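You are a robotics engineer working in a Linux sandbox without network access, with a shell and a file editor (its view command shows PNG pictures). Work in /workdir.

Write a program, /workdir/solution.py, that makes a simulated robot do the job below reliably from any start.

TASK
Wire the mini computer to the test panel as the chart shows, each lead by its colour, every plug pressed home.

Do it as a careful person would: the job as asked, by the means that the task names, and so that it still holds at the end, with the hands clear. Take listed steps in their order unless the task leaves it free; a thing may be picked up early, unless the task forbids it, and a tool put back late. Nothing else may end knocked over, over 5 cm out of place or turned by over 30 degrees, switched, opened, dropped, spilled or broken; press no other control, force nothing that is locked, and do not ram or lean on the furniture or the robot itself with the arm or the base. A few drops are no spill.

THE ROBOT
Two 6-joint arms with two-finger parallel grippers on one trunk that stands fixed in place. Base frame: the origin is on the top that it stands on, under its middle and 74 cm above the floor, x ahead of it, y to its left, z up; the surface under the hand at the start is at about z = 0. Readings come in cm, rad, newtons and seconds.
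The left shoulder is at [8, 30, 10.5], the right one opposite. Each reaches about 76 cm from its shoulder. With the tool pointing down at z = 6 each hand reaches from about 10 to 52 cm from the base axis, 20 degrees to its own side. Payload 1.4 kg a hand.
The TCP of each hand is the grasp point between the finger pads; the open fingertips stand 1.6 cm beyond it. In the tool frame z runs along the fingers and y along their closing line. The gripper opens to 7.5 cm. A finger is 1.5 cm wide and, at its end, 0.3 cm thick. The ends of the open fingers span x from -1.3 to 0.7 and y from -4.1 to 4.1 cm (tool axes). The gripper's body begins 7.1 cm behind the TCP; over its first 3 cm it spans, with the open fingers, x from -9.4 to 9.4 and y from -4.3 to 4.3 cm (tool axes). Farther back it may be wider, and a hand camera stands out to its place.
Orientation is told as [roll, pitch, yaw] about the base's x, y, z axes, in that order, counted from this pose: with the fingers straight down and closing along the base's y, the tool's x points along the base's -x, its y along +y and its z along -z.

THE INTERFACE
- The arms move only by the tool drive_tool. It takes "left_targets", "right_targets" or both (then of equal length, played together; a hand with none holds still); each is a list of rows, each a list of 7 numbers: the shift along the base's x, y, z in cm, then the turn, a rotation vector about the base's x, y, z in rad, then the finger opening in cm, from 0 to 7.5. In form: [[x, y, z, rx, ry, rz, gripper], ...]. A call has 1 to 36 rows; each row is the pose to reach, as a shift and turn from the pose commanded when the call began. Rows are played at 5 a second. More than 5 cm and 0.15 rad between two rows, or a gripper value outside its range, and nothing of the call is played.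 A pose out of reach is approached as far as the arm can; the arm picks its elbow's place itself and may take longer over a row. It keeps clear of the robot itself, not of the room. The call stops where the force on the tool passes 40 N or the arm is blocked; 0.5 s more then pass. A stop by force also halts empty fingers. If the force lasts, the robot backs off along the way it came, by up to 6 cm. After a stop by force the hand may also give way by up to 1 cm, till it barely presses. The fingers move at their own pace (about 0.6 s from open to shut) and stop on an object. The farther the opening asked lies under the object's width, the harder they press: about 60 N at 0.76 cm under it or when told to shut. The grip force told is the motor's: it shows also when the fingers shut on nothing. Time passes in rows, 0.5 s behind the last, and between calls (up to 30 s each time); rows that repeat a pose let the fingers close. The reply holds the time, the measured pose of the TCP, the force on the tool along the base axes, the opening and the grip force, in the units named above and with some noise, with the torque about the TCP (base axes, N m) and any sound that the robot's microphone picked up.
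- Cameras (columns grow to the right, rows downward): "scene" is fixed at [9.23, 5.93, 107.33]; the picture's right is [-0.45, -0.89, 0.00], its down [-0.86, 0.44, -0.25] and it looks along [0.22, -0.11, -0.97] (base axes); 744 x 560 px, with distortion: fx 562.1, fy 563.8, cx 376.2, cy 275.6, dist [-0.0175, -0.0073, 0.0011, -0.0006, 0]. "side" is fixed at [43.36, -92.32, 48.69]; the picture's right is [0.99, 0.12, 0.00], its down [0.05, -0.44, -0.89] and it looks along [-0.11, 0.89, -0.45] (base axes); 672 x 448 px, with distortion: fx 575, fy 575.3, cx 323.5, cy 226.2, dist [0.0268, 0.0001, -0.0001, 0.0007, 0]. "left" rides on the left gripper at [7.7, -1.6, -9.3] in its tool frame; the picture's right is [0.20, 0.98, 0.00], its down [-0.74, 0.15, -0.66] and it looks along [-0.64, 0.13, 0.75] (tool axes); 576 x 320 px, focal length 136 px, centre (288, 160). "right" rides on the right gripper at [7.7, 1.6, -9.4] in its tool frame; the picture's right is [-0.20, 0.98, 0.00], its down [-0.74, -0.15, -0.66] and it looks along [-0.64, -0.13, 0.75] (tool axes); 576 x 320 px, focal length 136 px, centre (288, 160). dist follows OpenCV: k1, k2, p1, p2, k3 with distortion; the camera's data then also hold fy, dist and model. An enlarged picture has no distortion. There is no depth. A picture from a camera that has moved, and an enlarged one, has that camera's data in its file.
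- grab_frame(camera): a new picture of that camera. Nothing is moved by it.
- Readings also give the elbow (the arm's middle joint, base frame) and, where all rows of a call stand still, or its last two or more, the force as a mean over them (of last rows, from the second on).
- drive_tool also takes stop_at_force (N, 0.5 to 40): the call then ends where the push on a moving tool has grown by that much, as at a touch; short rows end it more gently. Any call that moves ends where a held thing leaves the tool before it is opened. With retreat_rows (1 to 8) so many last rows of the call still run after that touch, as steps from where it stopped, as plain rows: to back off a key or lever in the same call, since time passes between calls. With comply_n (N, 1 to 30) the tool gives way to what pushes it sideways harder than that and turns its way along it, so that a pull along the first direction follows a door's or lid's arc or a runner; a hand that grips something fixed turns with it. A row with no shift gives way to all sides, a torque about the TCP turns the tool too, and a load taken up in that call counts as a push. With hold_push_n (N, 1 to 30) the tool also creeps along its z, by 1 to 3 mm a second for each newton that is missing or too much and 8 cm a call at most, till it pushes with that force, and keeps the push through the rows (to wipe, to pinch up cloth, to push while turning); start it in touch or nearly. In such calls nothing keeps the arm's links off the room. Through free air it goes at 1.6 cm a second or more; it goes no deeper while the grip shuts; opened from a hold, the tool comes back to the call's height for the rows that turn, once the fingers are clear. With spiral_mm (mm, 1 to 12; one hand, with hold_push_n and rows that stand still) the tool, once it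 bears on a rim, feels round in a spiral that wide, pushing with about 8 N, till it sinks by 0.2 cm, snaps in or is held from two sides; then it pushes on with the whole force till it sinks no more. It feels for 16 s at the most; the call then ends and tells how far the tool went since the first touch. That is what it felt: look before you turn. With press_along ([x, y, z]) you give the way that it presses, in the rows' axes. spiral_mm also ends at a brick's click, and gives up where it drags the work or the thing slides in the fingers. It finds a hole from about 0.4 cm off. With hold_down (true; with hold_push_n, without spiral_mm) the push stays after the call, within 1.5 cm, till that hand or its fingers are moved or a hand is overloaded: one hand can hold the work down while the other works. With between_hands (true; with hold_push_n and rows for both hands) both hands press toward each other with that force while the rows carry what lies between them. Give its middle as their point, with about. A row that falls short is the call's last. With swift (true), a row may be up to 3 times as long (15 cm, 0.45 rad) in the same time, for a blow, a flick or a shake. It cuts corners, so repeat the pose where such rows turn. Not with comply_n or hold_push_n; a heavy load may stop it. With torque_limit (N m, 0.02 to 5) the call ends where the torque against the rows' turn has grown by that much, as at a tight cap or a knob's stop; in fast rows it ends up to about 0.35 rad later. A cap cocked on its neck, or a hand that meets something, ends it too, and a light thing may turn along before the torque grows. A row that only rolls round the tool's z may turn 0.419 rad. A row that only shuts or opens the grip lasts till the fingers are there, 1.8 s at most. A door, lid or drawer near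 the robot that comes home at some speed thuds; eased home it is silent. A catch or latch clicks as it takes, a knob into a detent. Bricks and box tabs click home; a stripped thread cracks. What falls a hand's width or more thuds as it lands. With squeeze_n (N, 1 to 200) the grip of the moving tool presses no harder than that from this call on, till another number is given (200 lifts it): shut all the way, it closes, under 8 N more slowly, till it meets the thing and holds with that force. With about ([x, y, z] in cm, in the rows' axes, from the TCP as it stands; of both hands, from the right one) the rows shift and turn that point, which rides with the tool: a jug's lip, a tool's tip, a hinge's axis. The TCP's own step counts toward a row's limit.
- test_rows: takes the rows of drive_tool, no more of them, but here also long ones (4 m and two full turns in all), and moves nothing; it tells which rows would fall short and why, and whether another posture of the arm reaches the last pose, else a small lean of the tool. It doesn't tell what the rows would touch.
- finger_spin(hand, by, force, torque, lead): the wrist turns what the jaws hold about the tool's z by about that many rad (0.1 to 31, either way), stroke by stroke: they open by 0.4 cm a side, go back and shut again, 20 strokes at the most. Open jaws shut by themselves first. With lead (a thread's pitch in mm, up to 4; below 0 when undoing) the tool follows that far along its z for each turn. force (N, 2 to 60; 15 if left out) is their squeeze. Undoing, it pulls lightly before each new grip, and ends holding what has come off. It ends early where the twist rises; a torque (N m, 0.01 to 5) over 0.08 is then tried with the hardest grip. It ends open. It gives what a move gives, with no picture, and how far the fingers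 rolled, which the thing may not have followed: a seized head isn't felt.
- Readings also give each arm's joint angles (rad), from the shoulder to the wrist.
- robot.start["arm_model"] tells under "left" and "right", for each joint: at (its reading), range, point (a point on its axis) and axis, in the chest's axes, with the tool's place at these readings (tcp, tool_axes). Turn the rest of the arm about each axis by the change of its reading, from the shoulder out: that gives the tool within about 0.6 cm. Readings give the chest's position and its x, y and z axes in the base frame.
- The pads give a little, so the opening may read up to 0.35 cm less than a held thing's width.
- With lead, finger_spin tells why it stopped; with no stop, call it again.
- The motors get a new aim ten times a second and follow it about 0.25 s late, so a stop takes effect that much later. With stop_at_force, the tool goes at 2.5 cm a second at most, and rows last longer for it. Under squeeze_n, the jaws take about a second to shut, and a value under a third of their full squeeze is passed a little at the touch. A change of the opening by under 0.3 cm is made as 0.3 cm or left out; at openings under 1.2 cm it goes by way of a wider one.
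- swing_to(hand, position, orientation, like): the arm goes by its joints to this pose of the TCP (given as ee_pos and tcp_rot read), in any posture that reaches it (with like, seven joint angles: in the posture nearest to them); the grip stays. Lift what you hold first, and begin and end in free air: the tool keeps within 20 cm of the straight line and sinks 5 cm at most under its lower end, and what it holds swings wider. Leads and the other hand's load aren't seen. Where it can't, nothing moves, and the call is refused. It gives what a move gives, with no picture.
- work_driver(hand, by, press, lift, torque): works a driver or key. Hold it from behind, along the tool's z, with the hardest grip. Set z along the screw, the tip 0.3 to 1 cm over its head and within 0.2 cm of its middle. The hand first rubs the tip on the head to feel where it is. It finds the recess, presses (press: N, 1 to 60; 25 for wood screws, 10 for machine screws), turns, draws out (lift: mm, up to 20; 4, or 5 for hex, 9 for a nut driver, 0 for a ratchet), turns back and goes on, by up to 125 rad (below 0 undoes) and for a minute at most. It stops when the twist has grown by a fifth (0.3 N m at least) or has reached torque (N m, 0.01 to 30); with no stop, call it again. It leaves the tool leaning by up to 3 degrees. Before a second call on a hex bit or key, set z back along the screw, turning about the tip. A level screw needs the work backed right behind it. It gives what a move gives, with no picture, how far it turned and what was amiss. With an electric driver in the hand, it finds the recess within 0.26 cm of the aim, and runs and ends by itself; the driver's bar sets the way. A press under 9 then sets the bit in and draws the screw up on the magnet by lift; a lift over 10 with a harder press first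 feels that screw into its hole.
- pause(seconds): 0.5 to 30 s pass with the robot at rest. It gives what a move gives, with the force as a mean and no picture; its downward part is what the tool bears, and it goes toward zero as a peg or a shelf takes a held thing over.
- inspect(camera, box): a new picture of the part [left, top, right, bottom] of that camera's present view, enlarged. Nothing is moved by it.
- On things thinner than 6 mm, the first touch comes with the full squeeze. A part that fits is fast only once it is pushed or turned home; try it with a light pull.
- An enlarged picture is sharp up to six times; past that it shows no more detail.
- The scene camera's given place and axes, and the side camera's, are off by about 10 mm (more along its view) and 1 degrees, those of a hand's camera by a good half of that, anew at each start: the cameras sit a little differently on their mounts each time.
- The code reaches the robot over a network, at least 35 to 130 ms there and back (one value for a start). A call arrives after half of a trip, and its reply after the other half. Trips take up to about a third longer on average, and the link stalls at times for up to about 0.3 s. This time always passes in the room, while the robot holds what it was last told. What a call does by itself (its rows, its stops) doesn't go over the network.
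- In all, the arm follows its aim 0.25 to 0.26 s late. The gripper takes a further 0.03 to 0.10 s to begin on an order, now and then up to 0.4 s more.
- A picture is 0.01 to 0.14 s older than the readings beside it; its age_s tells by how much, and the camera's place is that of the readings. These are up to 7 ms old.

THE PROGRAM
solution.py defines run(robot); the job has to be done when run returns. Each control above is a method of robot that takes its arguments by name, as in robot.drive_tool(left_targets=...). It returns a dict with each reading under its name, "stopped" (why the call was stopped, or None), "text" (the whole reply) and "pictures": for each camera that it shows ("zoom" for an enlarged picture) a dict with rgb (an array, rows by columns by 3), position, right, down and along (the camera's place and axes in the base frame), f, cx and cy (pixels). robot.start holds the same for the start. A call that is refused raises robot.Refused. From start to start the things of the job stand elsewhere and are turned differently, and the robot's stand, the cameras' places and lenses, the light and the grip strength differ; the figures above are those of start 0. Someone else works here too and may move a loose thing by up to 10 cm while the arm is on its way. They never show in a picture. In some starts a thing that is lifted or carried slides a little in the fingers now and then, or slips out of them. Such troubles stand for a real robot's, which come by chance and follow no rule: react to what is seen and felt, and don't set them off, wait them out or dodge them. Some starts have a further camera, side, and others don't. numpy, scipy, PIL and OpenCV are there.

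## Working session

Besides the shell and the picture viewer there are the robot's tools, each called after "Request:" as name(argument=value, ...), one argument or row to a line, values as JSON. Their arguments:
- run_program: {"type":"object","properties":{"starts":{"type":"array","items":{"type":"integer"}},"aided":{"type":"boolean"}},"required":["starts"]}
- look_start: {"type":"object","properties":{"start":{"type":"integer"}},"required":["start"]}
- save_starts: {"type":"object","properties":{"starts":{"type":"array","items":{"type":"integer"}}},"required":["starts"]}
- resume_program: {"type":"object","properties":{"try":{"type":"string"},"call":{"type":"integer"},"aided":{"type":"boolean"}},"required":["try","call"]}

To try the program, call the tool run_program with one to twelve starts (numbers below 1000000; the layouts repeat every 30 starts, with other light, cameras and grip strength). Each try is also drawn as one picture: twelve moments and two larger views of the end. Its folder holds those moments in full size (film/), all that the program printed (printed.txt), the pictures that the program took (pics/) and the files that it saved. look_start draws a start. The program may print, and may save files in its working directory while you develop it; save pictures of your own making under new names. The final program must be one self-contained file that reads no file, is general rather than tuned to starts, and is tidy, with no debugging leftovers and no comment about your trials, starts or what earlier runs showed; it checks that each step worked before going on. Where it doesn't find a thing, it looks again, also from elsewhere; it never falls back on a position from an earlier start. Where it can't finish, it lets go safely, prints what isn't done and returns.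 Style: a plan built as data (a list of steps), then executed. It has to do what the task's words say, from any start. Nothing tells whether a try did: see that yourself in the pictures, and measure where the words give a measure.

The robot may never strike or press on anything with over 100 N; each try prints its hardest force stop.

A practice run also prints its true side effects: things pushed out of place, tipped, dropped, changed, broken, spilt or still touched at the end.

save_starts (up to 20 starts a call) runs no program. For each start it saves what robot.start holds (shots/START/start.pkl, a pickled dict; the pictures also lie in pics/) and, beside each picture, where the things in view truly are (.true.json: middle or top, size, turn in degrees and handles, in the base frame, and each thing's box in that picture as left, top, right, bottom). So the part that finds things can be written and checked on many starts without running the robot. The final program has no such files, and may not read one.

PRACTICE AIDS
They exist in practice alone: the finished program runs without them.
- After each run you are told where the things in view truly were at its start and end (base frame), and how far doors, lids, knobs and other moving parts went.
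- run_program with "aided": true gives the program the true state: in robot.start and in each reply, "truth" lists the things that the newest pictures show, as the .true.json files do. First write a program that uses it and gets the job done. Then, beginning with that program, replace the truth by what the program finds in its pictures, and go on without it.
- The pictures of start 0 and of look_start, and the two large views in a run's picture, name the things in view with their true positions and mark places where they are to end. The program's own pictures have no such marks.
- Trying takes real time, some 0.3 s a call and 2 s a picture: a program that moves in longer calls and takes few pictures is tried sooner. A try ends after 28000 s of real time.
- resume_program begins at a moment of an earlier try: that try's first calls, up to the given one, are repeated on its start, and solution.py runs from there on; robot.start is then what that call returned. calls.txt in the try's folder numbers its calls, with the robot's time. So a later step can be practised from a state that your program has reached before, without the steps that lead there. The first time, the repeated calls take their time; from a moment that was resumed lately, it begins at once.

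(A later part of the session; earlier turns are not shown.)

```bash
cd /workdir && cat src/a_geometry.py src/b_view.py
```

```text
"""Wires the mini computer to the test panel, guided by the two hand cameras.

Lengths are in cm and angles in rad; a pose is a 4 x 4 matrix. The arms' readings are too rough for a
socket, so a plug, its socket and the fingers are always measured against each other in one camera.
"""
import cv2
import numpy as np
from scipy.spatial.transform import Rotation


# ---------------------------------------------------------------- geometry

def turn(vector):
    return Rotation.from_rotvec(vector).as_matrix()


def frame(place=(0, 0, 0), axes=None):
    pose = np.eye(4)
    pose[:3, 3] = place
    if axes is not None:
        pose[:3, :3] = axes
    return pose


def inverse(pose):
    return frame(-pose[:3, :3].T @ pose[:3, 3], pose[:3, :3].T)


def apply(pose, points):
    return np.asarray(points) @ pose[:3, :3].T + pose[:3, 3]


def twist(six):
    return frame(six[:3], turn(six[3:6]))


def untwist(pose):
    return np.r_[pose[:3, 3], Rotation.from_matrix(pose[:3, :3]).as_rotvec()]


def difference(goal, pose):
    """Shift and turn, in the outer axes, that take pose to goal."""
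    return np.r_[goal[:3, 3] - pose[:3, 3], Rotation.from_matrix(goal[:3, :3] @ pose[:3, :3].T).as_rotvec()]


def unit(vectors):
    return vectors / np.maximum(np.linalg.norm(vectors, axis=-1, keepdims=True), 1e-9)


def squared_up(columns):
    u, _, v = np.linalg.svd(np.array(columns, float).T)
    return u @ v


def level(place, yaw):
    return frame(place, turn([0, 0, yaw]))


def heading(pose):
    return np.arctan2(pose[1, 0], pose[0, 0])


def tool_axes(roll, pitch, yaw):
    return Rotation.from_euler('xyz', [roll, pitch, yaw]).as_matrix() @ np.diag([-1., 1, -1])


def solve(residual, prior, rounds=6):
    """Robust least squares round zero; prior holds each unknown's expected size."""
    prior = np.asarray(prior, float)
    x = np.zeros(len(prior))
    for i in range(rounds):
        r = residual(x)
        slope = np.stack([(residual(x + step) - r) / 1e-4 for step in np.eye(len(x)) * 1e-4], 1)
        weight = 1 / (1 + (r / (6 if i < 2 else 2)) ** 2)
        normal = slope.T @ (slope * weight[:, None]) + np.diag(prior ** -2)
        x = x - np.linalg.solve(normal, slope.T @ (weight * r) + x / prior ** 2)
    return x, residual(x), np.linalg.inv(normal)


def peak(before, top, after):
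    """Where a parabola through three neighbours has its top, from the middle one."""
    return np.clip(.5 * (before - after) / (before - 2 * top + after - 1e-9), -1, 1)


# ---------------------------------------------------------------- pictures and silhouettes

class View:
    """A picture, its camera's pose and the pixels that the fingers hide."""

    def __init__(self, rgb, focal, centre, pose, mat=None):
        self.rgb = np.asarray(rgb, np.float32)
        self.focal, self.centre, self.pose, self.mat = focal, np.asarray(centre, float), pose, mat
        self.height, self.width = self.rgb.shape[:2]
        self.hidden = np.zeros((self.height, self.width), np.float32)
        self.matrix = np.array([[focal, 0, centre[0]], [0, focal, centre[1]], [0, 0, 1]])

    def project(self, points):
        return self.focal * points[..., :2] / np.maximum(points[..., 2:], .1) + self.centre

    def clear(self, pixels):
        within = ((pixels > 3) & (pixels < [self.width - 4, self.height - 4])).all(1)
        return within & (sample(self.hidden, pixels[None])[0] < .5)

    def warp(self, homography, size):
        flags = cv2.INTER_LINEAR | cv2.WARP_INVERSE_MAP
        return (cv2.warpPerspective(self.rgb, homography, size, flags=flags, borderMode=cv2.BORDER_REPLICATE),
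                cv2.warpPerspective(self.hidden, homography, size, flags=flags, borderValue=1))

    def overhead(self, low, high, z, cell):
        """The same sight as a camera at this place would have that looks straight down on x, y = low..high."""
        place = self.pose[:3, 3]
        axes = np.diag([1., -1, -1])
        size = np.ceil((np.array(high) - low) / cell).astype(int)
        top = View(np.zeros((size[1], size[0], 3)), (place[2] - z) / cell,
                   [(place[0] - low[0]) / cell, (high[1] - place[1]) / cell], frame(place, axes), self.mat)
        homography = self.matrix @ self.pose[:3, :3].T @ axes @ np.linalg.inv(top.matrix)
        top.rgb, top.hidden = self.warp(homography, tuple(size))
        columns, rows = np.meshgrid(np.arange(size[0]), np.arange(size[1]))
        top.hidden[homography[2, 0] * columns + homography[2, 1] * rows + homography[2, 2] <= 0] = 1
        return top

    def hide(self, parts, margin):
        mask = np.zeros((self.height, self.width), np.uint8)
        for points in parts:
            cv2.fillConvexPoly(mask, np.round(hull(self, points)[1]).astype(np.int32), 1)
        self.hidden = np.maximum(self.hidden, cv2.dilate(mask, np.ones((2 * margin + 1,) * 2, np.uint8)))


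def sample(image, pixels):
    pixels = np.asarray(pixels, np.float32)
    return cv2.remap(image, pixels[..., 0], pixels[..., 1], cv2.INTER_LINEAR, borderMode=cv2.BORDER_REPLICATE)


def hull(view, points):
    pixels = view.project(points)
    corners = cv2.convexHull(pixels.astype(np.float32), returnPoints=False, clockwise=False)[:, 0]
    return corners, pixels[corners]


def inside(polygon, pixels, margin):
    along = unit(np.roll(polygon, -1, 0) - polygon)
    offset = pixels[:, None] - polygon[None]
    return (offset[..., 0] * along[:, 1] - offset[..., 1] * along[:, 0]).max(1) < margin


def outline(view, parts, pose, step, covers=None):
    """Visible points along the silhouette of convex parts: part, point on it, pixel, outward normal."""
    hulls = [hull(view, apply(pose, points)) for points in parts]
    found = []
    for i, (corners, polygon) in enumerate(hulls):
        edges = np.roll(polygon, -1, 0) - polygon
        lengths = np.linalg.norm(edges, axis=1)
        run = np.r_[0, np.cumsum(lengths)]
        stations = np.arange(min(step, run[-1]) / 2, min(run[-1], 6000), step)
        edge = np.searchsorted(run, stations, side='right') - 1
        share = (stations - run[edge]) / lengths[edge]
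        pixels = polygon[edge] + edges[edge] * share[:, None]
        normals = unit(edges[edge]) @ np.array([[0, -1], [1, 0]])
        first, second = corners[edge], np.roll(corners, -1)[edge]
        depth = apply(pose, parts[i])[:, 2]
        share = (share * depth[first] / (share * depth[first] + (1 - share) * depth[second]))[:, None]
        points = parts[i][first] * (1 - share) + parts[i][second] * share
        seen = view.clear(pixels)
        for j, (_, other) in enumerate(hulls):
            if j != i and (covers is None or j in covers[i]):
                seen &= ~inside(other, pixels + normals * 2.1, .9)
        found.append((np.full(seen.sum(), i), points[seen], pixels[seen], normals[seen]))
    return [np.concatenate(column) for column in zip(*found)]


def find_edges(view, like, pixels, normals, reach):
    """Moves each pixel along its normal to the edge where the likeness falls off; tells which found one."""
    if not len(pixels):
        return pixels, np.zeros(0, bool)
    steps = np.arange(-reach - 4, reach + 4.1, .5)
    beside = np.array([-1.5, 0, 1.5])[:, None] * (normals[:, ::-1] * [1, -1])[:, None, None]
    grid = (pixels[:, None, None] + steps[:, None, None] * normals[:, None, None] + beside).reshape(len(pixels), -1, 2)
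    colour = sample(view.rgb, grid).reshape(len(pixels), -1, 3, 3).mean(2)
    colour /= 2 * np.sqrt(colour.mean((1, 2), keepdims=True) + 3)
    own = sample(like, grid).reshape(len(pixels), -1, 3).mean(2)
    slope = np.linalg.norm(colour[:, 10:-6] + colour[:, 9:-7] - colour[:, 6:-10] - colour[:, 7:-9], axis=2)
    fall = (own[:, :-16] + own[:, 2:-14] + own[:, 4:-12] - own[:, 16:] - own[:, 14:-2] - own[:, 12:-4]) / 3
    steps, i = steps[8:-8], np.arange(len(pixels))
    rough = (np.sqrt(slope) * np.clip(fall, 0, None) * np.exp(-.5 * (steps / reach) ** 2)).argmax(1)
    j = (slope * (np.abs(np.arange(len(steps)) - rough[:, None]) <= 3)).argmax(1)
    found = (j > 0) & (j < len(steps) - 1) & (fall[i, j] > .2) & (slope[i, j] > .5)
    j = np.clip(j, 1, len(steps) - 2)
    offset = steps[j] + .5 * peak(slope[i, j - 1], slope[i, j], slope[i, j + 1])
    return pixels + normals * offset[:, None], found


def contrast(like, pixels, normals, span):
    if not len(pixels):
        return np.zeros(0)
    return (sample(like, (pixels - normals * span)[None]) - sample(like, (pixels + normals * span)[None]))[0]


# ---------------------------------------------------------------- the fingers

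# Sections through a finger in tool axes: z, front x, back x, inner y, outer y.
FINGER = [(1.6, -.61, .6, -.01, .29), (-1.06, -2.94, .59, .07, .77), (-3.7, -5.29, .61, .26, 1.86),
          (-5.3, -8., .65, .25, 2.5)]
PALM = np.array([[x, y, z] for x in (-9.4, 1.) for y in (-6.5, 6.5) for z in (-5.2, -9.)])
HEEL = np.array([.6, 0, 1.6])


def finger_parts(gap):
    parts = []
    for side in (1, -1):
        sections = [np.array([[front, inner, z], [back, inner, z], [back, outer, z], [front, (inner + outer) / 2, z]])
                    for z, front, back, inner, outer in FINGER]
        sections = [(points + [0, gap / 2, 0]) * [1, side, 1] for points in sections]
        parts += [np.r_[lower, upper] for lower, upper in zip(sections, sections[1:])]
    return parts


def mat_colour(view):
    pixels = cv2.GaussianBlur(view.rgb, (0, 0), .8)[::4, ::4].reshape(-1, 3) + 6
    blueness = (pixels[:, 2] - pixels[:, 0]) / pixels.sum(1)
    return np.median(pixels[blueness > np.percentile(blueness, 70)], 0)


def fit_fingers(shots, tool):
    """The tool's pose in its camera, from (view, finger gap) pairs over the mat, and the share of edges that agree."""
    likes = [np.clip(1.4 - 1.4 * cv2.GaussianBlur(view.rgb, (0, 0), .8)[..., 2] / view.mat[2], 0, 1)
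             for view, _ in shots]

    def edges(pose, step):
        for (view, gap), like in zip(shots, likes):
            _, points, pixels, normals = outline(view, finger_parts(gap), pose, step)
            low = points[:, 2] > -3.6
            yield view, like, points[low], pixels[low], normals[low]

    rough = list(edges(tool, 12))
    offsets = [(x, y, z) for x in np.arange(-1.8, 1.9, .2) for y in np.arange(-1.8, 1.9, .2) for z in (-1.2, -.6, 0, .6, 1.2)]
    x = np.zeros(6)
    x[:3] = max(offsets, key=lambda offset: sum(
        contrast(like, view.project(apply(tool, points) + offset), normals, view.focal / 80).mean()
        for view, like, points, _, normals in rough))
    for reach in (16, 10, 6, 4, 3, 2, 2):
        sights, total = [], 0
        for view, like, points, pixels, normals in edges(twist(x) @ tool, 6):
            seen, found = find_edges(view, like, pixels, normals, max(2, reach * view.focal / 800))
            sights.append((view, points[found], seen[found], normals[found]))
            total += len(found)
        x, misfit, _ = solve(lambda x: np.concatenate([
            ((view.project(apply(twist(x) @ tool, points)) - seen) * normals).sum(1)
            for view, points, seen, normals in sights]), [.6, .6, .6, .004, .004, .004])
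    return twist(x) @ tool, (np.abs(misfit) < 1).sum() / max(total, 1)
```

```bash
cd /workdir && cat src/c_plug.py src/d_face.py
```

```text
# ---------------------------------------------------------------- the plugs

BODY_LENGTH, BOOT_LENGTH = 3.1, 1.1


def disc(x, radius):
    angles = np.arange(32) * np.pi / 16
    return np.c_[np.full(32, x), radius * np.cos(angles), radius * np.sin(angles)]


class Plug:
    """A plug's shape. Its frame lies in the front of the body, x towards the tip and z up."""

    def __init__(self, colour, width, height, tip, round_tip=False):
        self.colour, self.width, self.height, self.tip_length = colour, width, height, tip[0]
        signs = np.array([[i, j, k] for i in (-1, 1) for j in (-1, 1) for k in (-1, 1)], float)
        corner = unit(np.array([c for c in np.ndindex(5, 5, 5) if max(c) == 4 and sum(c) % 2 == 0], float))
        body = ((np.array([BODY_LENGTH, width, height]) / 2 + .25 * (corner - 1)) * signs[:, None]).reshape(-1, 3)
        metal = np.r_[disc(0, tip[1] / 2), disc(tip[0], tip[1] / 2)] if round_tip else (signs + [1, 0, 0]) * tip / 2
        rear = -BODY_LENGTH - BOOT_LENGTH
        self.parts = [body - [BODY_LENGTH / 2, 0, 0], metal, np.r_[disc(-BODY_LENGTH, .42), disc(rear, .27)],
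                      np.r_[disc(rear, .27), disc(rear - 1.5, .27)]]

    def likeness(self, view):
        """How much each pixel looks like this plug's body, and how little like the mat."""
        red, green, blue = np.log((cv2.GaussianBlur(view.rgb, (0, 0), .8) + 6) / view.mat).astype(np.float32).transpose(2, 0, 1)
        own = {'red': (red - green - .2) / .8,
               'green': (green - (red + blue) / 2 - .1) / .5,
               'yellow': np.minimum(((red + green) / 2 - blue - .6) / .8, (1. - red + green) / .3),
               'white': np.minimum.reduce([(red + .05) / .4, (red - blue) / .3, (1.25 - red + blue) / .3]),
               'black': np.minimum((-blue - .35) / .6, (.45 - np.maximum(red - green, green - (red + blue) / 2)) / .2)}
        return np.clip(own[self.colour], 0, 1), np.clip((red - blue) / .35, 0, 1)

    def outline(self, view, pose, step):
        behind = inverse(pose)[0, 3] < 0
        columns = outline(view, self.parts, pose, step, [[2, 3] if behind else [1, 2], [0], [0, 3], []])
        return [column[columns[0] < 3] for column in columns]

    def fit(self, view, guess, prior, reaches):
        """The plug's pose in the camera, from its edges, and the share of the body's outline that agrees."""
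        own, off_mat = self.likeness(view)
        middle = frame([-BODY_LENGTH / 2, 0, 0])
        pose, share = guess, 0.
        for reach in reaches:
            part, points, pixels, normals = self.outline(view, pose, 3)
            seen, found = pixels.copy(), np.zeros(len(pixels), bool)
            for like, chosen in ((own, part != 1), (off_mat, part == 1)):
                seen[chosen], found[chosen] = find_edges(view, like, pixels[chosen], normals[chosen], reach)
            if found.sum() < 10:
                return guess, 0.

            def moved(x):
                return guess @ middle @ twist(x) @ inverse(middle)

            x, misfit, _ = solve(lambda x: ((view.project(apply(moved(x), points[found])) - seen[found])
                                            * normals[found]).sum(1) / .7, prior)
            pose = moved(x)
            share = ((np.abs(misfit) < 1.2) & (part[found] != 1)).sum() / max((part != 1).sum(), 1)
        self.note(view, pose, share)  #dev
        return pose, share

    def note(self, view, pose, share):  #dev
        NOTE('plug %s %.2f' % (self.colour, share), view, self.outline(view, pose, 3)[2])  #dev

    def match(self, top, own, place, yaws, heights):
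        """The best match in an overhead view, of a plug lying near this place: score and pose."""
        cell = (top.pose[2, 3] - self.height / 2) / top.focal
        half = int(6.5 / cell)
        spot = np.round(top.project(apply(inverse(top.pose), [*place, self.height / 2]))).astype(int)
        blank = View(np.zeros((2 * half + 1, 2 * half + 1, 3)), top.focal, top.centre - spot + half, top.pose)
        slack = int(2.2 / cell)
        size = (2 * (half + slack) + 1,) * 2
        signed = np.pad((2 * own - 1) * (top.hidden < .5), 1).astype(np.float32)
        window = cv2.getRectSubPix(signed, size, tuple(spot + 1.))
        best = (-1., None)
        for z in heights:
            scale = (top.pose[2, 3] - z) / (top.pose[2, 3] - self.height / 2)
            centre = top.pose[:3, 3] + scale * (np.array([*place, self.height / 2]) - top.pose[:3, 3])
            for yaw in yaws:
                pose = level(centre, yaw) @ frame([BODY_LENGTH / 2, 0, 0])
                masks = np.zeros((4, *blank.hidden.shape), np.uint8)
                for mask, points in zip(masks, self.parts):
                    corners = hull(blank, apply(inverse(top.pose) @ pose, points))[1]
                    corners -= .5 * unit(corners - corners.mean(0))
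                    cv2.fillConvexPoly(mask, np.round(corners * 8).astype(np.int32), 1, shift=3)
                solid = masks[0] | masks[2]
                away = cv2.distanceTransform(1 - solid, cv2.DIST_L2, 3) * cell
                free = cv2.distanceTransform(1 - (masks[1] | masks[3]), cv2.DIST_L2, 3) * cell
                rim = (away > 0) & (away < .5) & (free > .15)
                tail = masks[3] > solid
                kernel = .45 * solid / solid.sum() + .05 * tail / max(tail.sum(), 1) - .5 * rim / rim.sum()
                _, score, _, at = cv2.minMaxLoc(cv2.matchTemplate(window, kernel.astype(np.float32), cv2.TM_CCORR))
                if score > best[0]:
                    shift = (np.array(at) - slack) * [1, -1] * cell * scale
                    best = score, frame([*shift, 0]) @ pose
        return best

    def search(self, view, low, high):
        """Plugs of this colour lying within x, y = low..high, the likeliest first: score and pose."""
        cell = .1
        top = view.overhead(low, high, self.height / 2, cell)
        own = self.likeness(top)[0] * (top.hidden < .5)
        blobs = cv2.GaussianBlur(own, (0, 0), .45 / cell) - cv2.GaussianBlur(own, (0, 0), 1.6 / cell)
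        found = []
        for _ in range(6):
            _, strength, _, (column, row) = cv2.minMaxLoc(blobs)
            if strength < .2:
                break
            cv2.circle(blobs, (column, row), int(2.5 / cell), 0, -1)
            place = low[0] + column * cell, high[1] - row * cell
            score, pose = self.match(top, own, place, np.arange(24) * np.pi / 12, [self.height / 2])
            found.append(self.match(top, own, place, heading(pose) + np.array([-.12, 0, .12]), [self.height / 2]))
        return sorted(found, key=lambda hit: -hit[0])

    def refind(self, view, pose):
        """The pose of the plug that lies near this pose, from a close view, and how well it fits."""
        place = apply(pose, [-BODY_LENGTH / 2, 0, 0])
        place = place + (place - view.pose[:3, 3]) * (place[2] - self.height / 2) / (view.pose[2, 3] - place[2])
        top = view.overhead(place[:2] - 9, place[:2] + 9, self.height / 2, .08)
        score, pose = self.match(top, self.likeness(top)[0], place[:2], heading(pose) + np.arange(-3, 4) * .1,
                                 self.height / 2 + np.arange(-1.6, 2.5, .8))
        pose, share = self.fit(view, inverse(view.pose) @ pose, [1.5, 1.5, 1.5, .05, .05, .1], (8, 6, 4, 3, 2, 2))
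        return view.pose @ pose, score, share


PLUGS = {plug.colour: plug for plug in (
    Plug('black', 1.15, 1.15, (.92, .55, .55), round_tip=True),
    Plug('green', 1.95, 1.1, (.9, 1.4, .45)),
    Plug('red', 1.6, 1., (1.1, 1.2, .45)),
    Plug('white', 1.6, 1., (1.1, 1.2, .45)),
    Plug('yellow', 1.45, 1.2, (1.2, 1.16, .8)))}


# ---------------------------------------------------------------- the two devices

# Left edge, right edge and advance of a capital, in 1/1409 of its height.
PLAIN = dict(A=(4, 1362, 1366), C=(104, 1381, 1479), D=(168, 1381, 1479), E=(168, 1278, 1366), H=(168, 1312, 1479),
             I=(189, 380, 569), K=(168, 1343, 1366), L=(168, 1071, 1139), N=(168, 1312, 1479), O=(97, 1495, 1593),
             P=(168, 1258, 1366), R=(168, 1384, 1479), S=(93, 1272, 1366), T=(46, 1204, 1251), U=(158, 1321, 1479),
             Y=(45, 1321, 1366))
BOLD = dict(A=(51, 1425, 1479), B=(137, 1386, 1479), D=(137, 1393, 1479), E=(137, 1286, 1366), I=(137, 432, 569),
            L=(137, 1188, 1251), N=(137, 1341, 1479), O=(84, 1507, 1593), P=(137, 1296, 1366), R=(137, 1437, 1479),
            S=(59, 1286, 1366), U=(123, 1353, 1479), V=(14, 1352, 1366), W=(2, 1931, 1933))
KERNING = {'LY': -152, ' A': -76, 'T ': -37, 'P ': -37}
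SOCKET_PITCH, FACE_TOP, CELL = 4., 3.3, .02


def typeset(word, bold):
    """Each letter of a centred word with its left and right edge, in letter heights."""
    x, letters = 0, []
    for i, letter in enumerate(word):
        left, right, advance = (BOLD if bold else PLAIN).get(letter, (0, 0, 569))
        if letter != ' ':
            letters.append((letter, np.array([x + left, x + right]) / 1409))
        x += advance + KERNING.get(word[i:i + 2], 0)
    middle = (letters[0][1][0] + letters[-1][1][1]) / 2
    return [(letter, edges - middle) for letter, edges in letters]


def glyph(letter, bold):
    image = np.zeros((200, 200), np.uint8)
    cv2.putText(image, letter, (30, 150), cv2.FONT_HERSHEY_SIMPLEX, 4, 255, 19 if bold else 12)
    x, y, width, height = cv2.boundingRect(image)
    return cv2.GaussianBlur(np.pad(image[y:y + height, x:x + width] / np.float32(255), 8), (0, 0), 1)


class Face:
    """A device's front with its labelled sockets. Its frame lies amid the sockets, x inwards and z up."""

    def __init__(self, dark, half_width, bottom, label_rise, sockets):
        self.dark, self.half_width, self.bottom, self.sockets = dark, half_width, bottom, sockets
        self.sign = 1 if dark else -1
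        self.places = {name: ((len(sockets) - 1) / 2 - i) * SOCKET_PITCH for i, name in enumerate(sockets)}
        self.corner = np.array([0, half_width + 1, FACE_TOP + .6])
        size = int((2 * half_width + 2) / CELL), int((FACE_TOP + bottom + 1.2) / CELL)
        self.ink, self.letters = np.zeros(size[::-1], np.float32), []
        for name, (tall, right, down, _, _) in sockets.items():
            for letter, edges in typeset(name, dark):
                shape = glyph(letter, dark)
                x0, x1 = (self.corner[1] - self.places[name] + right + edges * tall) / CELL
                y0, y1 = (self.corner[2] - label_rise + down + np.array([-.5, .5]) * tall) / CELL
                sx, sy = (x1 - x0) / (shape.shape[1] - 16), (y1 - y0) / (shape.shape[0] - 16)
                self.ink += cv2.warpAffine(shape, np.array([[sx, 0, x0 - 7.5 * sx], [0, sy, y0 - 7.5 * sy]]), size)
                margin = .3 * tall / CELL
                self.letters.append((int(x0 - margin), int(y0 - .7 * margin), int(x1 + margin), int(y1 + .7 * margin)))

    def socket(self, name):
        return frame([0, self.places[name], 0])

    def point(self, column, row):
        return self.corner - np.array([0, column, row]) * CELL

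    def flatten(self, view, pose, shrink, pad):
        """The face as seen squarely, and its hidden pixels."""
        cell = CELL * shrink
        homography = view.matrix @ np.c_[-pose[:3, 1:3] * cell, apply(pose, self.corner + [0, pad * cell, pad * cell])]
        return view.warp(homography, (self.ink.shape[1] // shrink + 2 * pad, self.ink.shape[0] // shrink + 2 * pad))

    def search(self, view, guess):
        """A rough pose in the camera, from the whole row of labels and sockets, and its score."""
        shrink, pad = 5, 110

        def band(image):
            return cv2.GaussianBlur(image, (0, 0), 1) - cv2.GaussianBlur(image, (0, 0), 4)

        pattern = cv2.GaussianBlur(self.ink * self.sign, (0, 0), 3)
        for name, (*_, width, height) in self.sockets.items():
            x, y = (self.corner[1] - self.places[name]) / CELL, self.corner[2] / CELL
            across, up, down = (width / 2 - .1) / CELL, (height / 2 - .1) / CELL, height / 4 / CELL
            pattern[int(y - up):int(y + down), int(x - across):int(x + across)] = -.15 if self.dark else -1
        pattern = band(cv2.GaussianBlur(pattern, (0, 0), 3)[::shrink, ::shrink])[9:-16, 14:-14]
        sight = unit(guess[:3, :3].T @ guess[:3, 3]) * [1, 0, 1]

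        def score(x):
            pose = guess @ twist(np.r_[sight * x[0], x[2], 0, x[1]])
            grey = np.log(self.flatten(view, pose, shrink, pad)[0].mean(2) + 40)
            scores = cv2.matchTemplate(np.clip(band(grey), -.3, .3), pattern, cv2.TM_CCOEFF_NORMED)
            _, value, _, (i, j) = cv2.minMaxLoc(scores)
            return value, pose @ frame(np.array([0, pad + 14 - i, pad + 9 - j]) * CELL * shrink)

        best = max((np.array([far, yaw, roll]) for far in np.arange(-7, 7.1, 1.) for yaw in (-.2, -.1, 0, .1, .2)
                    for roll in (-.06, 0, .06)), key=lambda x: score(x)[0])
        for size in (1, 1, .5, .5, .25):
            for step in np.diag([.5, .05, .03]) * size:
                best = max((best, best - step, best + step), key=lambda x: score(x)[0])
        return score(best)

    def read_letters(self, view, pose, reach):
        """The middles of the letters that are found, on the face and in the picture."""
        pad = int(reach / CELL) + 1
        image, hidden = self.flatten(view, pose, 1, pad)
        grey = cv2.GaussianBlur(image.mean(2), (0, 0), 1.5) * self.sign
        ink = cv2.GaussianBlur(self.ink, (0, 0), 2.3)
        points, seen = [], []
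        for x0, y0, x1, y1 in self.letters:
            if hidden[y0 + pad:y1 + pad, x0 + pad:x1 + pad].max() > .5:
                continue
            scores = cv2.matchTemplate(grey[y0:y1 + 2 * pad, x0:x1 + 2 * pad], ink[y0:y1, x0:x1], cv2.TM_CCOEFF_NORMED)
            _, value, _, (i, j) = cv2.minMaxLoc(scores)
            if value > .68 and min(i, j) > 0 and max(i, j) < 2 * pad:
                column, row = (x0 + x1) / 2, (y0 + y1) / 2
                points.append(self.point(column, row))
                seen.append(self.point(column + i - pad + peak(*scores[j, i - 1:i + 2]),
                                       row + j - pad + peak(*scores[j - 1:j + 2, i])))
        return np.reshape(points, (-1, 3)), view.project(apply(pose, np.reshape(seen, (-1, 3))))

    def read_edges(self, view, pose, reach):
        """Points on the sockets' frames and the case's lower edge: on the face, in the picture, and their normals."""
        bright, unred = (0, .5, .5), (-1, 0, 0)
        rim, foot = (bright, unred) if self.dark else (unred, bright)
        marks = [((.1, y, -self.bottom), (0, 0, -1), foot) for y in np.arange(2 - self.half_width, self.half_width - 1.9, .6)]
        for name, (*_, width, height) in self.sockets.items():
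            for along in (-.3, 0, .3):
                for side in (-1, 1):
                    marks.append(((0, self.places[name] + side * width / 2, along * height), (0, side, 0), rim))
                    if side > 0 or not self.dark:
                        marks.append(((0, self.places[name] + along * width, side * height / 2), (0, 0, side), rim))
        points, normals, tints = (np.array(column, float) for column in zip(*marks))
        along, steps, i = np.cross(normals, [1, 0, 0]), np.arange(-reach - .04, reach + .041, .01), np.arange(len(points))
        grid = view.project(apply(pose, points[:, None, None] + steps[:, None, None] * normals[:, None, None]
                                  + np.linspace(-.1, .1, 7)[:, None] * along[:, None, None]))
        colour = sample(view.rgb, grid.reshape(len(points), -1, 2)).reshape(len(points), -1, 7, 3).mean(2)
        profile = (colour * tints[:, None]).sum(2)
        slope = profile[:, :-4] - profile[:, 4:]
        j = slope[:, 2:-2].argmax(1) + 2
        found = (j > 2) & (j < slope.shape[1] - 3) & (slope[i, j] > 3) & view.clear(grid[:, len(steps) // 2, 3])
        edge = points + (steps[j + 2] + .01 * peak(slope[i, j - 1], slope[i, j], slope[i, j + 1]))[:, None] * normals
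        seen = view.project(apply(pose, edge))
        way = unit(view.project(apply(pose, edge + .1 * along)) - seen)
        return points[found], seen[found], (way[:, ::-1] * [1, -1])[found]

    def fit(self, view, guess):
        """The face's pose in the camera and the number of letters that agree with it."""
        pose, count = guess, 0
        for reach in (.35, .15, .1):
            letters, seen = self.read_letters(view, pose, reach)
            if len(letters) < 4:
                return guess, 0
            points, edges, normals = (column[:0 if reach > .2 else None] for column in self.read_edges(view, pose, .8 * reach))
            scale = view.focal / np.mean(apply(pose, letters)[:, 2])

            def residual(x):
                moved = guess @ twist(x)
                return np.r_[(view.project(apply(moved, letters)) - seen).ravel() / .012,
                             ((view.project(apply(moved, points)) - edges) * normals).sum(1) / .02] / scale

            x, misfit, _ = solve(residual, [1.5, 1.5, 1.5, .1, .03, .1])
            pose = guess @ twist(x)
            count = (np.abs(misfit[:seen.size]).reshape(-1, 2).max(1) < 3.5).sum()
        NOTE('face %d/%d' % (count, len(letters)), view, np.r_[seen, edges, view.project(apply(pose, [[0, y, 0] for y in self.places.values()]))])  #dev
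        return pose, count

    def refit(self, view, guess):
        """As fit, from a guess that may be out by a centimetre."""
        shrink, pad = 3, 25
        pattern = cv2.GaussianBlur(self.ink * self.sign, (0, 0), 3)[::shrink, ::shrink]
        pattern = pattern - cv2.GaussianBlur(pattern, (0, 0), 5)
        sight = unit(guess[:3, :3].T @ (guess[:3, 3] + guess[:3, 1] * inverse(guess)[1, 3]))
        best = (-np.inf, guess)
        for far in np.arange(-1.5, 1.6, .5):
            pose = guess @ frame(sight * far)
            image, hidden = self.flatten(view, pose, shrink, pad)
            grey = cv2.GaussianBlur(np.log(image.mean(2) + 40), (0, 0), .8)
            shown = cv2.dilate(hidden, np.ones((9, 9), np.uint8)) < .5
            grey = np.clip(grey - cv2.GaussianBlur(grey, (0, 0), 5), -.3, .3) * shown
            _, value, _, (i, j) = cv2.minMaxLoc(cv2.matchTemplate(grey, pattern[:-1, :-1], cv2.TM_CCORR))
            if value > best[0]:
                best = value, pose @ frame(np.array([0, pad - i, pad - j]) * CELL * shrink)
        return self.fit(view, best[1])


# For each socket: its label's height, offset to the right and downwards, and its frame's width and height.
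COMPUTER = Face(True, 10.6, 2.16, 1.879, {
    'POWER': (.587, .004, -.003, 1.028, 1.), 'VIDEO': (.715, -.026, -.005, 1.887, .9),
    'USB A': (.723, .006, .001, 1.689, .9), 'USB B': (.71, -.002, -.001, 1.689, .9),
    'LAN': (.906, -.011, .009, 1.647, 1.26)})
PANEL = Face(False, 12.6, 2.13, 1.92, {
    'SUPPLY': (.572, -.015, .015, .99, 1.), 'SCREEN': (.531, -.028, .005, 1.856, .905),
    'KEYS': (.838, .024, -.003, 1.66, .91), 'DISK': (.882, .002, -.008, 1.66, .91),
    'TEST NET': (.461, -.008, -.003, 1.61, 1.26), 'SHOP NET': (.433, -.012, -.005, 1.61, 1.26)})
```

```bash
cd /workdir && cat src/e_arm.py src/f_hand.py src/g_job.py
```

```text
# ---------------------------------------------------------------- the arms

JOINTS = [0, 1, 3, 4, 5, 6]
STIFFNESS = np.array([80, 80, 80, 10.5, 10.5, 10.5])       # N m / rad
FRICTION = np.array([9, 20, -20, 16, 14, 13]) * 1e-3      # how far a joint may stick; the signs set the dither's shape
SHAKE = np.linspace(3, 1.2, 10) * (-1) ** np.arange(10)


class Setback(Exception):
    """A step that didn't work out."""


class Chain:
    """An arm's kinematics."""

    def __init__(self, start, name):
        model, chest = start['arm_model'][name], np.array(start['chest position'])
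        self.home = np.array(model['at'])[JOINTS]
        self.low, self.high = np.array(model['range'])[JOINTS].T
        self.points = np.array(model['point'])[JOINTS] + chest
        self.axes = unit(np.array(model['axis'])[JOINTS])
        self.crosses = [np.cross(np.eye(3), axis) for axis in self.axes]
        self.tool = frame(model['tcp'] + chest, squared_up(model['tool_axes']))

    def forward(self, joints):
        """The tool's pose and its Jacobian."""
        link, points, axes = np.eye(4), [], []
        for point, axis, cross, angle in zip(self.points, self.axes, self.crosses, joints - self.home):
            points.append(apply(link, point))
            axes.append(link[:3, :3] @ axis)
            spin = np.eye(3) + np.sin(angle) * cross + (1 - np.cos(angle)) * cross @ cross
            link = link @ frame(point - spin @ point, spin)
        pose = link @ self.tool
        return pose, np.vstack([np.cross(axes, pose[:3, 3] - points).T, np.transpose(axes)])

    def backward(self, goal, joints, slack=0.):
        """The joint angles nearest to the goal, within their ranges widened by slack, and what is missed."""
        weights = np.array([1, 1, 1, 20, 20, 20.])
        for _ in range(40):
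            pose, jacobian = self.forward(joints)
            error = difference(goal, pose) * weights
            if np.linalg.norm(error) < 1e-3:
                break
            jacobian = jacobian * weights[:, None]
            step = np.linalg.solve(jacobian.T @ jacobian + .05 * np.eye(6), jacobian.T @ error)
            joints = np.clip(joints + step * min(1, .4 / np.abs(step).max()), self.low - slack, self.high + slack)
        return joints, np.linalg.norm(error)

    def posture(self, goal):
        """The joint angles for this pose with the elbow up, and what is missed."""
        wrist = apply(goal, [0, 0, -16.5]) - self.points[0]
        return self.backward(goal, np.array([np.arctan2(wrist[1], wrist[0]) * self.axes[0, 2], .44, 1.33, 1.2, 1.56, 0]))

    def reaches(self, goal, margin=.07):
        joints, missed = self.posture(goal)
        return missed < .05 and np.minimum(joints - self.low, self.high - joints).min() > margin


class Arm:
    """One arm with its gripper and camera."""

    def __init__(self, robot, name):
        self.robot, self.name, self.side = robot, name, 1 if name == 'left' else -1
        self.chain = Chain(robot.start, name)
        self.take(robot.start)
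        self.aim, self.opening, self.trim, self.mat, self.heard = self.pose, 7.5, np.zeros(6), None, ''
        picture = robot.start['pictures'][name]
        camera = frame(picture['position'], squared_up([picture['right'], picture['down'], picture['along']]))
        self.in_camera = self.as_read = inverse(camera) @ self.pose
        self.focal, self.size = picture['f'], np.array(np.shape(picture['rgb'])[1::-1])

    def take(self, reply):
        self.reply = reply
        self.pose = frame(reply[self.name + '_ee_pos'], tool_axes(*reply[self.name + '_tcp_rot']))
        self.joints = self.chain.backward(self.pose, np.array(reply[self.name + '_joint angles'])[JOINTS], .2)[0]
        self.gap = reply[self.name + '_finger_gap']

    def play(self, path, **options):
        """Follows a list of joint angles, one to a row; tells whether nothing stopped it."""
        self.heard = ''
        for first in range(0, len(path), 36):
            poses = [self.chain.forward(joints)[0] for joints in path[first:first + 36]]
            rows = [[*map(float, difference(pose, self.aim)), float(self.opening)] for pose in poses]
            self.take(self.robot.drive_tool(**{self.name + '_targets': rows}, **options))
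            self.aim = poses[-1]
            self.heard += str(self.reply.get('heard') or '')
            LOG('  play', self.name, len(rows), 't', self.reply['t'], 'at', self.pose[:3, 3], 'err', difference(self.pose, self.aim) * [1, 1, 1, 57, 57, 57], 'F', self.reply[self.name + '_force'], 'gap', self.gap, self.heard, self.reply['stopped'] or '')  #dev
            if self.reply['stopped']:
                self.aim = self.pose
                return False
        return True

    def aimed_joints(self):
        return self.chain.backward(self.aim, self.joints, 1.)[0]

    def line(self, start, end, step=3.):
        """Joint angles from start to end, in steps that are short enough for a row."""
        poses = [self.chain.forward(start + (end - start) * share)[0] for share in np.linspace(0, 1, 6)]
        moves = np.array([difference(b, a) for a, b in zip(poses, poses[1:])])
        count = 5 * max(np.linalg.norm(moves[:, :3], axis=1).max() / step, np.linalg.norm(moves[:, 3:], axis=1).max() / .12)
        return list(np.linspace(start, end, int(count) + 2)[1:])

    def go(self, *goals, step=3.):
        """Goes through the poses, to within a centimetre or so."""
        path = [self.aimed_joints()]
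        for goal in goals:
            path += self.line(path[-1], self.chain.posture(goal)[0], step)
        if not self.play(path[1:] + path[-1:]):
            raise Setback('the arm was ' + self.reply['stopped'])

    def ease(self, goal, learn=.7):
        """Goes to a pose close by, shakes the joints out of their friction there and learns how far the arm sags."""
        end = self.chain.posture(goal)[0] + self.trim
        path = self.line(self.aimed_joints(), end, 1.)[:-1] + [end + FRICTION * size for size in SHAKE]
        if not self.play(path + [end]):
            raise Setback('the arm was ' + self.reply['stopped'])
        self.trim = np.clip(self.trim + learn * (end - self.trim - self.joints), -.02, .02)

    def press(self, force, point, rows, shake=0.):
        """Builds up a force on a line through this point without moving the tool, then lets it off."""
        start, jacobian = self.joints + self.trim, self.chain.forward(self.joints)[1]
        bend = jacobian.T @ np.r_[force, np.cross(point - self.pose[:3, 3], force)] / 100 / STIFFNESS
        path = self.line(self.aimed_joints(), start)
        path += [start + bend * min(1, (k + 1) / (rows - 3)) + FRICTION * shake * (-1) ** k for k in range(rows)]
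        self.play(path + self.line(path[-1], start, 4.))
        heard = self.heard
        self.play(self.line(self.aimed_joints(), self.joints + self.trim))
        return heard + self.heard

    def grip(self, opening, **options):
        self.opening = opening
        return self.play([self.aimed_joints()] * 4, **options)

    def admits(self, goal):
        """Whether the arm reaches this pose without meeting the robot itself."""
        if not self.chain.reaches(goal):
            return False
        path = self.line(self.aimed_joints(), self.chain.posture(goal)[0], 12.)[::-3][::-1]
        rows = [[*map(float, difference(self.chain.forward(joints)[0], self.aim)), 3.] for joints in path]
        text = self.robot.test_rows(**{self.name + '_targets': rows})['text']
        LOG('  test', text[:200].replace('\n', ' | '))  #dev
        return 'fall short' not in text

    def look(self, target, zoom, hidden=None):
        """A picture round this point of the base frame; what the gripper, or the given parts, cover is marked."""
        point, half = apply(self.in_camera @ inverse(self.pose), target), self.size / 2 / zoom
        middle = np.clip(self.focal * point[:2] / max(point[2], .1) + self.size / 2, half, self.size - half)
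        reply = self.robot.inspect(camera=self.name, box=[int(round(edge)) for edge in (*(middle - half), *(middle + half))])
        picture = reply['pictures']['zoom']
        place = frame(picture['position'], squared_up([picture['right'], picture['down'], picture['along']]))
        self.pose = place @ self.as_read
        view = View(picture['rgb'], picture['f'], [picture['cx'] - .5, picture['cy'] - .5],
                    self.pose @ inverse(self.in_camera), self.mat)
        view.hide([apply(self.in_camera, points) for points in (finger_parts(self.gap) + [PALM] if hidden is None else hidden)], 3)
        KEEP(self, view)  #dev
        return view


# ---------------------------------------------------------------- one hand's skills

LEAN = .46          # the fingers lean forward by this much, so that they clear the case when the plug is home
HEEL_BACK = 2.55    # the fingertips' rear corner lies this far behind the front of the plug's body
MIDDLE = np.array([-BODY_LENGTH / 2, 0, 0])
GRIP_SLACK = 1.3


def raised(pose, height):
    return frame([0, 0, height]) @ pose


def grasp_on(plug, lean=LEAN, skew=0., roll=0.):
    """The tool's pose in the frame of a plug that lies on the mat."""
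    axes = tool_axes(0, -lean, 0)
    low = min(apply(frame(axes=axes), [[.6, 0, 1.6], [-.6, 0, 1.6]])[:, 2])
    heel = [.8 if lean < LEAN or abs(skew) > 1 else .8, 0, 0]
    tool = frame([-heel[0] - (axes @ HEEL)[0], 0, -low], axes)
    lift = abs(np.sin(roll)) * (plug.width + GRIP_SLACK) / 2
    return (level([heel[0] - HEEL_BACK, 0, lift - plug.height / 2], skew) @ frame(axes=turn([roll, 0, 0])) @ tool)


def gripper_points(opening):
    fingers = [[x, side * (opening / 2 + outer), z] for z, front, back, _, outer in FINGER
               for x in (front, back) for side in (-1, 1)]
    body = [[x, y, z] for x, z, half in ((1, -7, 4.4), (-9.4, -5.5, 4.4), (9.4, -8, 3.5)) for y in (-half, half)]
    points = np.array(fingers + body)
    return np.r_[points, (points[4:] + points[:-4]) / 2]


class Hand(Arm):
    """An arm, and the device on its side."""

    def __init__(self, robot, name, face):
        super().__init__(robot, name)
        self.face, self.face_pose, self.held = face, None, None

    def clears(self, points):
        x, y, z = apply(inverse(self.face_pose), points).T
        return not ((x > -.5) & (np.abs(y) < self.face.half_width + .7) & (z < FACE_TOP + .7)).any()

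    def rise(self):
        if self.pose[2, 3] < 9:
            self.go(raised(self.aim, 10.5 - self.aim[2, 3]))

    def park(self):
        self.rise()
        self.go(frame([26, self.side * 38, 13], tool_axes(0, 0, 0)))

    def calibrate(self):
        side = self.side
        self.go(frame([30, side * 30, 13], tool_axes(0, 0, 0)), frame([24, side * 22, 11], tool_axes(0, .29, -side * 1.3)))
        shots = []
        for opening, zoom in ((7.5, 2.7), (2., 6.)):
            self.grip(opening)
            view = self.look(apply(self.pose, [0, 0, -.3]), zoom, [])
            self.mat = view.mat = mat_colour(view) if self.mat is None else self.mat
            shots.append((view, self.gap))
        self.in_camera, share = fit_fingers(shots, self.as_read)
        LOG('fingers', share, self.mat)  #dev

    def find_face(self):
        y = 16 if self.side > 0 else -29
        self.opening = 7.5
        self.go(frame([33, y, 18], tool_axes(0, -.45, 0)))
        guess = frame([41, y, 4.3])
        view = self.look(guess[:3, 3], 2.)
        score, pose = self.face.search(view, inverse(view.pose) @ guess)
        pose, count = self.face.fit(view, pose)
        self.face_pose = view.pose @ pose
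        LOG('face', score, count, untwist(self.face_pose))  #dev

    def find_plug(self, plug):
        y = 26 if self.side > 0 else -33
        self.rise()
        self.opening = 7.5
        best = (0, None)
        for x, shift, pitch in ((25, 0, 0), (34, 0, 0), (20, 0, .2), (25, -12, .1), (25, 10, .1), (34, -12, 0), (34, 10, 0)):
            self.go(frame([x, y + self.side * shift, 13], tool_axes(0, pitch, 0)))
            view = self.look(apply(self.pose, [2, 0, 1.6]), 1.6)
            hits = [hit for hit in plug.search(view, [6, y - 26], [50, y + 26]) if self.clears([apply(hit[1], MIDDLE) - [.5, 0, 0]])]
            LOG('survey', plug.colour, [(round(float(h[0]), 2), apply(h[1], MIDDLE).round(1).tolist(), int(np.degrees(heading(h[1])))) for h in hits[:2]])  #dev
            NOTE('survey', view, plug.outline(view, inverse(view.pose) @ hits[0][1], 2)[2] if hits else [])  #dev
            best = max([best] + hits, key=lambda hit: hit[0])
            if best[0] > .68:
                return best[1]
        if best[0] < .5:
            raise Setback('the plug is not to be seen')
        return best[1]

    def sight_plug(self, plug, pose, zoom):
        view = self.look(apply(pose, MIDDLE), zoom)
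        pose, score, share = plug.refind(view, pose)
        LOG('lying', score, share, apply(pose, MIDDLE), Rotation.from_matrix(pose[:3, :3]).as_euler('xyz', True))  #dev
        if score < .45 or share < .45:
            raise Setback('the plug is not where it was')
        return pose

    def pick(self, plug, pose, grasp):
        self.rise()
        self.opening = plug.width + GRIP_SLACK
        self.go(raised(pose @ grasp, 9), raised(pose @ grasp, 4.5))
        pose = self.sight_plug(plug, pose, 3.)
        self.ease(raised(pose @ grasp, 1.9), 2.3)
        pose = self.sight_plug(plug, pose, 5.)
        self.ease(pose @ grasp, learn=0)
        self.grip(0.)
        place = apply(inverse(self.pose) @ pose, MIDDLE) * [1, 0, 1]
        ahead = unit(self.pose[:3, :3].T @ pose[:3, 0] * [1, 0, 1])
        across = np.array([0, np.sign(self.pose[:3, 1] @ pose[:3, 1]), 0])
        self.held = frame(place, np.c_[ahead, across, np.cross(ahead, across)]) @ frame(-MIDDLE)
        LOG('grip', self.gap - plug.width, untwist(inverse(self.held) @ inverse(grasp)) * [1, 1, 1, 57, 57, 57])  #dev
        if abs(self.gap - plug.width + .08) > .22:
            self.grip(max(self.gap, plug.width) + .8)
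            self.held = None
            raise Setback('the fingers did not close on the plug alone')
        self.go(raised(self.aim, 6), step=2)

    def put_down(self, plug, pose):
        tool = pose @ inverse(self.held)
        tool = raised(tool, -min(0, apply(tool, np.concatenate(finger_parts(self.gap)))[:, 2].min()))
        self.go(raised(tool, 5), raised(tool, 1.5))
        self.ease(raised(tool, .1), learn=0)
        self.grip(plug.width + GRIP_SLACK)
        self.held = None
        self.go(raised(tool, 9))

    def measure_held(self, plug):
        near = finger_parts(self.gap)[3:] if inverse(self.in_camera)[1, 3] < 0 else finger_parts(self.gap)[:3]
        view = self.look(apply(self.pose @ self.held, MIDDLE), 6., near)
        pose, share = plug.fit(view, self.in_camera @ self.held, [.1, .01, .1, .01, .015, .01], (12, 8, 5, 3, 2, 2))
        LOG('held', share, untwist(inverse(self.held) @ inverse(self.in_camera) @ pose) * [1, 1, 1, 57, 57, 57])  #dev
        self.held = inverse(self.in_camera) @ pose

    def sight_socket(self, plug, socket):
        """Where the held plug's tip is in the socket's frame."""
        view = self.look(apply(self.face_pose @ self.face.socket(socket), [0, 0, .8]), 2.6)
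        view.hide([apply(self.in_camera @ self.held, points) for points in plug.parts], 2)
        pose, count = self.face.refit(view, inverse(view.pose) @ self.face_pose)
        if count < 5:
            raise Setback('the labels are not to be seen')
        self.face_pose = view.pose @ pose
        tip = untwist(inverse(self.face_pose @ self.face.socket(socket)) @ self.pose @ self.held @ frame([plug.tip_length, 0, 0]))
        LOG('tip', count, tip * [1, 1, 1, 57, 57, 57])  #dev
        return tip

    def at_socket(self, plug, socket, depth):
        return self.face_pose @ self.face.socket(socket) @ frame([depth - plug.tip_length, 0, 0]) @ inverse(self.held)

    def push(self, socket, newtons, rows, shake=0.):
        mouth = self.face_pose @ self.face.socket(socket)
        return self.press(newtons * mouth[:3, 0], mouth[:3, 3], rows, shake)

    def insert(self, plug, socket):
        back = frame([min(0, 30 - self.aim[0, 3]), 0, 0]) @ self.aim
        self.go(back, raised(self.at_socket(plug, socket, -5), 2.5))
        self.go(self.at_socket(plug, socket, -2.5))
        self.measure_held(plug)
        self.sight_socket(plug, socket)
        for _ in range(4):
            for shake in (2.3, 1.8, 1.6, 2., 1.6):
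                self.ease(self.at_socket(plug, socket, -.7), shake)
                tip = self.sight_socket(plug, socket)
                if np.abs(tip[1:3]).max() < .09:
                    break
            self.ease(self.at_socket(plug, socket, .15), 1.3, learn=0)
            tip = self.sight_socket(plug, socket)
            if np.abs(tip[1:3]).max() > .2:
                continue
            self.push(socket, 6, 8, 1.)
            tip = self.sight_socket(plug, socket)
            for _ in range(2):
                heard = self.push(socket, 28, 12)
                self.measure_held(plug)
                tip = self.sight_socket(plug, socket)
                if 'snap' in heard or 'click' in heard or tip[0] > plug.tip_length - .15:
                    self.grip(plug.width + GRIP_SLACK)
                    self.held = None
                    self.go(frame([-1, 0, 3]) @ self.aim, frame([-2, 0, 6]) @ self.aim)
                    return
                if tip[0] < .25:
                    break
        raise Setback('the plug does not go in')


# ---------------------------------------------------------------- the job

CHART = {'black': ('POWER', 'SUPPLY'), 'green': ('VIDEO', 'SCREEN'), 'red': ('USB A', 'DISK'),
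         'white': ('USB B', 'KEYS'), 'yellow': ('LAN', 'TEST NET')}


class Bench:
    def __init__(self, robot):
        self.hands = [Hand(robot, 'left', COMPUTER), Hand(robot, 'right', PANEL)]

    def choose(self, hand, plug, pose, grasps):
        """The first of the grasps that is in reach and clear of the devices."""
        for grasp in grasps:
            tool = pose @ grasp
            points = apply(tool, gripper_points(plug.width + GRIP_SLACK))
            if (all(other.clears(points) for other in self.hands) and hand.chain.reaches(tool)
                    and hand.chain.reaches(raised(tool, 6), 0) and hand.admits(tool)):
                return grasp
        return None

    def stage(self, own, plug, pose):
        """Lays a plug that is awkward to take where its own hand takes it easily."""
        grasps = [grasp_on(plug, lean, skew + flip, roll) for roll in (0, .17, -.17, .33, -.33) for skew in (0, .3, -.3)
                  for flip in (0, np.pi) for lean in (.25, 0, -.2)]
        for hand in sorted(self.hands, key=lambda hand: hand is not own):
            if hand is not own:
                own.park()
            grasp = self.choose(hand, plug, pose, grasps)
            if grasp is None:
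                continue
            LOG('STAGE', hand.name, untwist(grasp))  #dev
            hand.pick(plug, pose, grasp)
            spots = [level([x, pose[1, 3] - own.side * inward, plug.height / 2], own.side * yaw)
                     for inward in (3, 7, 11) for x in (29, 26, 23) for yaw in (1.1, 1.4, .8)]
            for spot in spots:
                if own.chain.reaches(spot @ grasp_on(plug), .15) and hand.chain.reaches(spot @ inverse(hand.held)):
                    hand.put_down(plug, spot)
                    if hand is not own:
                        hand.park()
                    return
            hand.put_down(plug, pose)
        raise Setback('the plug is out of reach')

    def connect(self, hand, colour, socket):
        plug = PLUGS[colour]
        for _ in range(4):
            try:
                pose = hand.find_plug(plug)
                grasp = self.choose(hand, plug, pose, [grasp_on(plug, LEAN, skew) for skew in (0, .15, -.15, .3, -.3)])
                if grasp is None:
                    self.stage(hand, plug, pose)
                    continue
                hand.pick(plug, pose, grasp)
                hand.insert(plug, socket)
                LOG('DONE', colour, socket)  #dev
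                return
            except Setback as setback:
                LOG('SETBACK', colour, socket, setback)  #dev
                for other in self.hands:
                    if other.held is not None and other.gap > .5:
                        other.go(frame([-4, 0, 1]) @ other.aim)
                        other.put_down(plug, level([28, other.pose[1, 3], plug.height / 2], other.side * .6))
                    other.held = None
                    if other is not hand:
                        other.park()
        LOG('FAILED', colour, socket)  #dev


def run(robot):
    begin()  #dev
    bench = Bench(robot)
    for hand in bench.hands:
        hand.calibrate()
        hand.find_face()
        hand.park()
    for end, hand in enumerate(bench.hands):
        for colour in sorted(CHART, key=lambda colour: hand.side * hand.face.places[CHART[colour][end]]):
            bench.connect(hand, colour, CHART[colour][end])
        hand.park()
```

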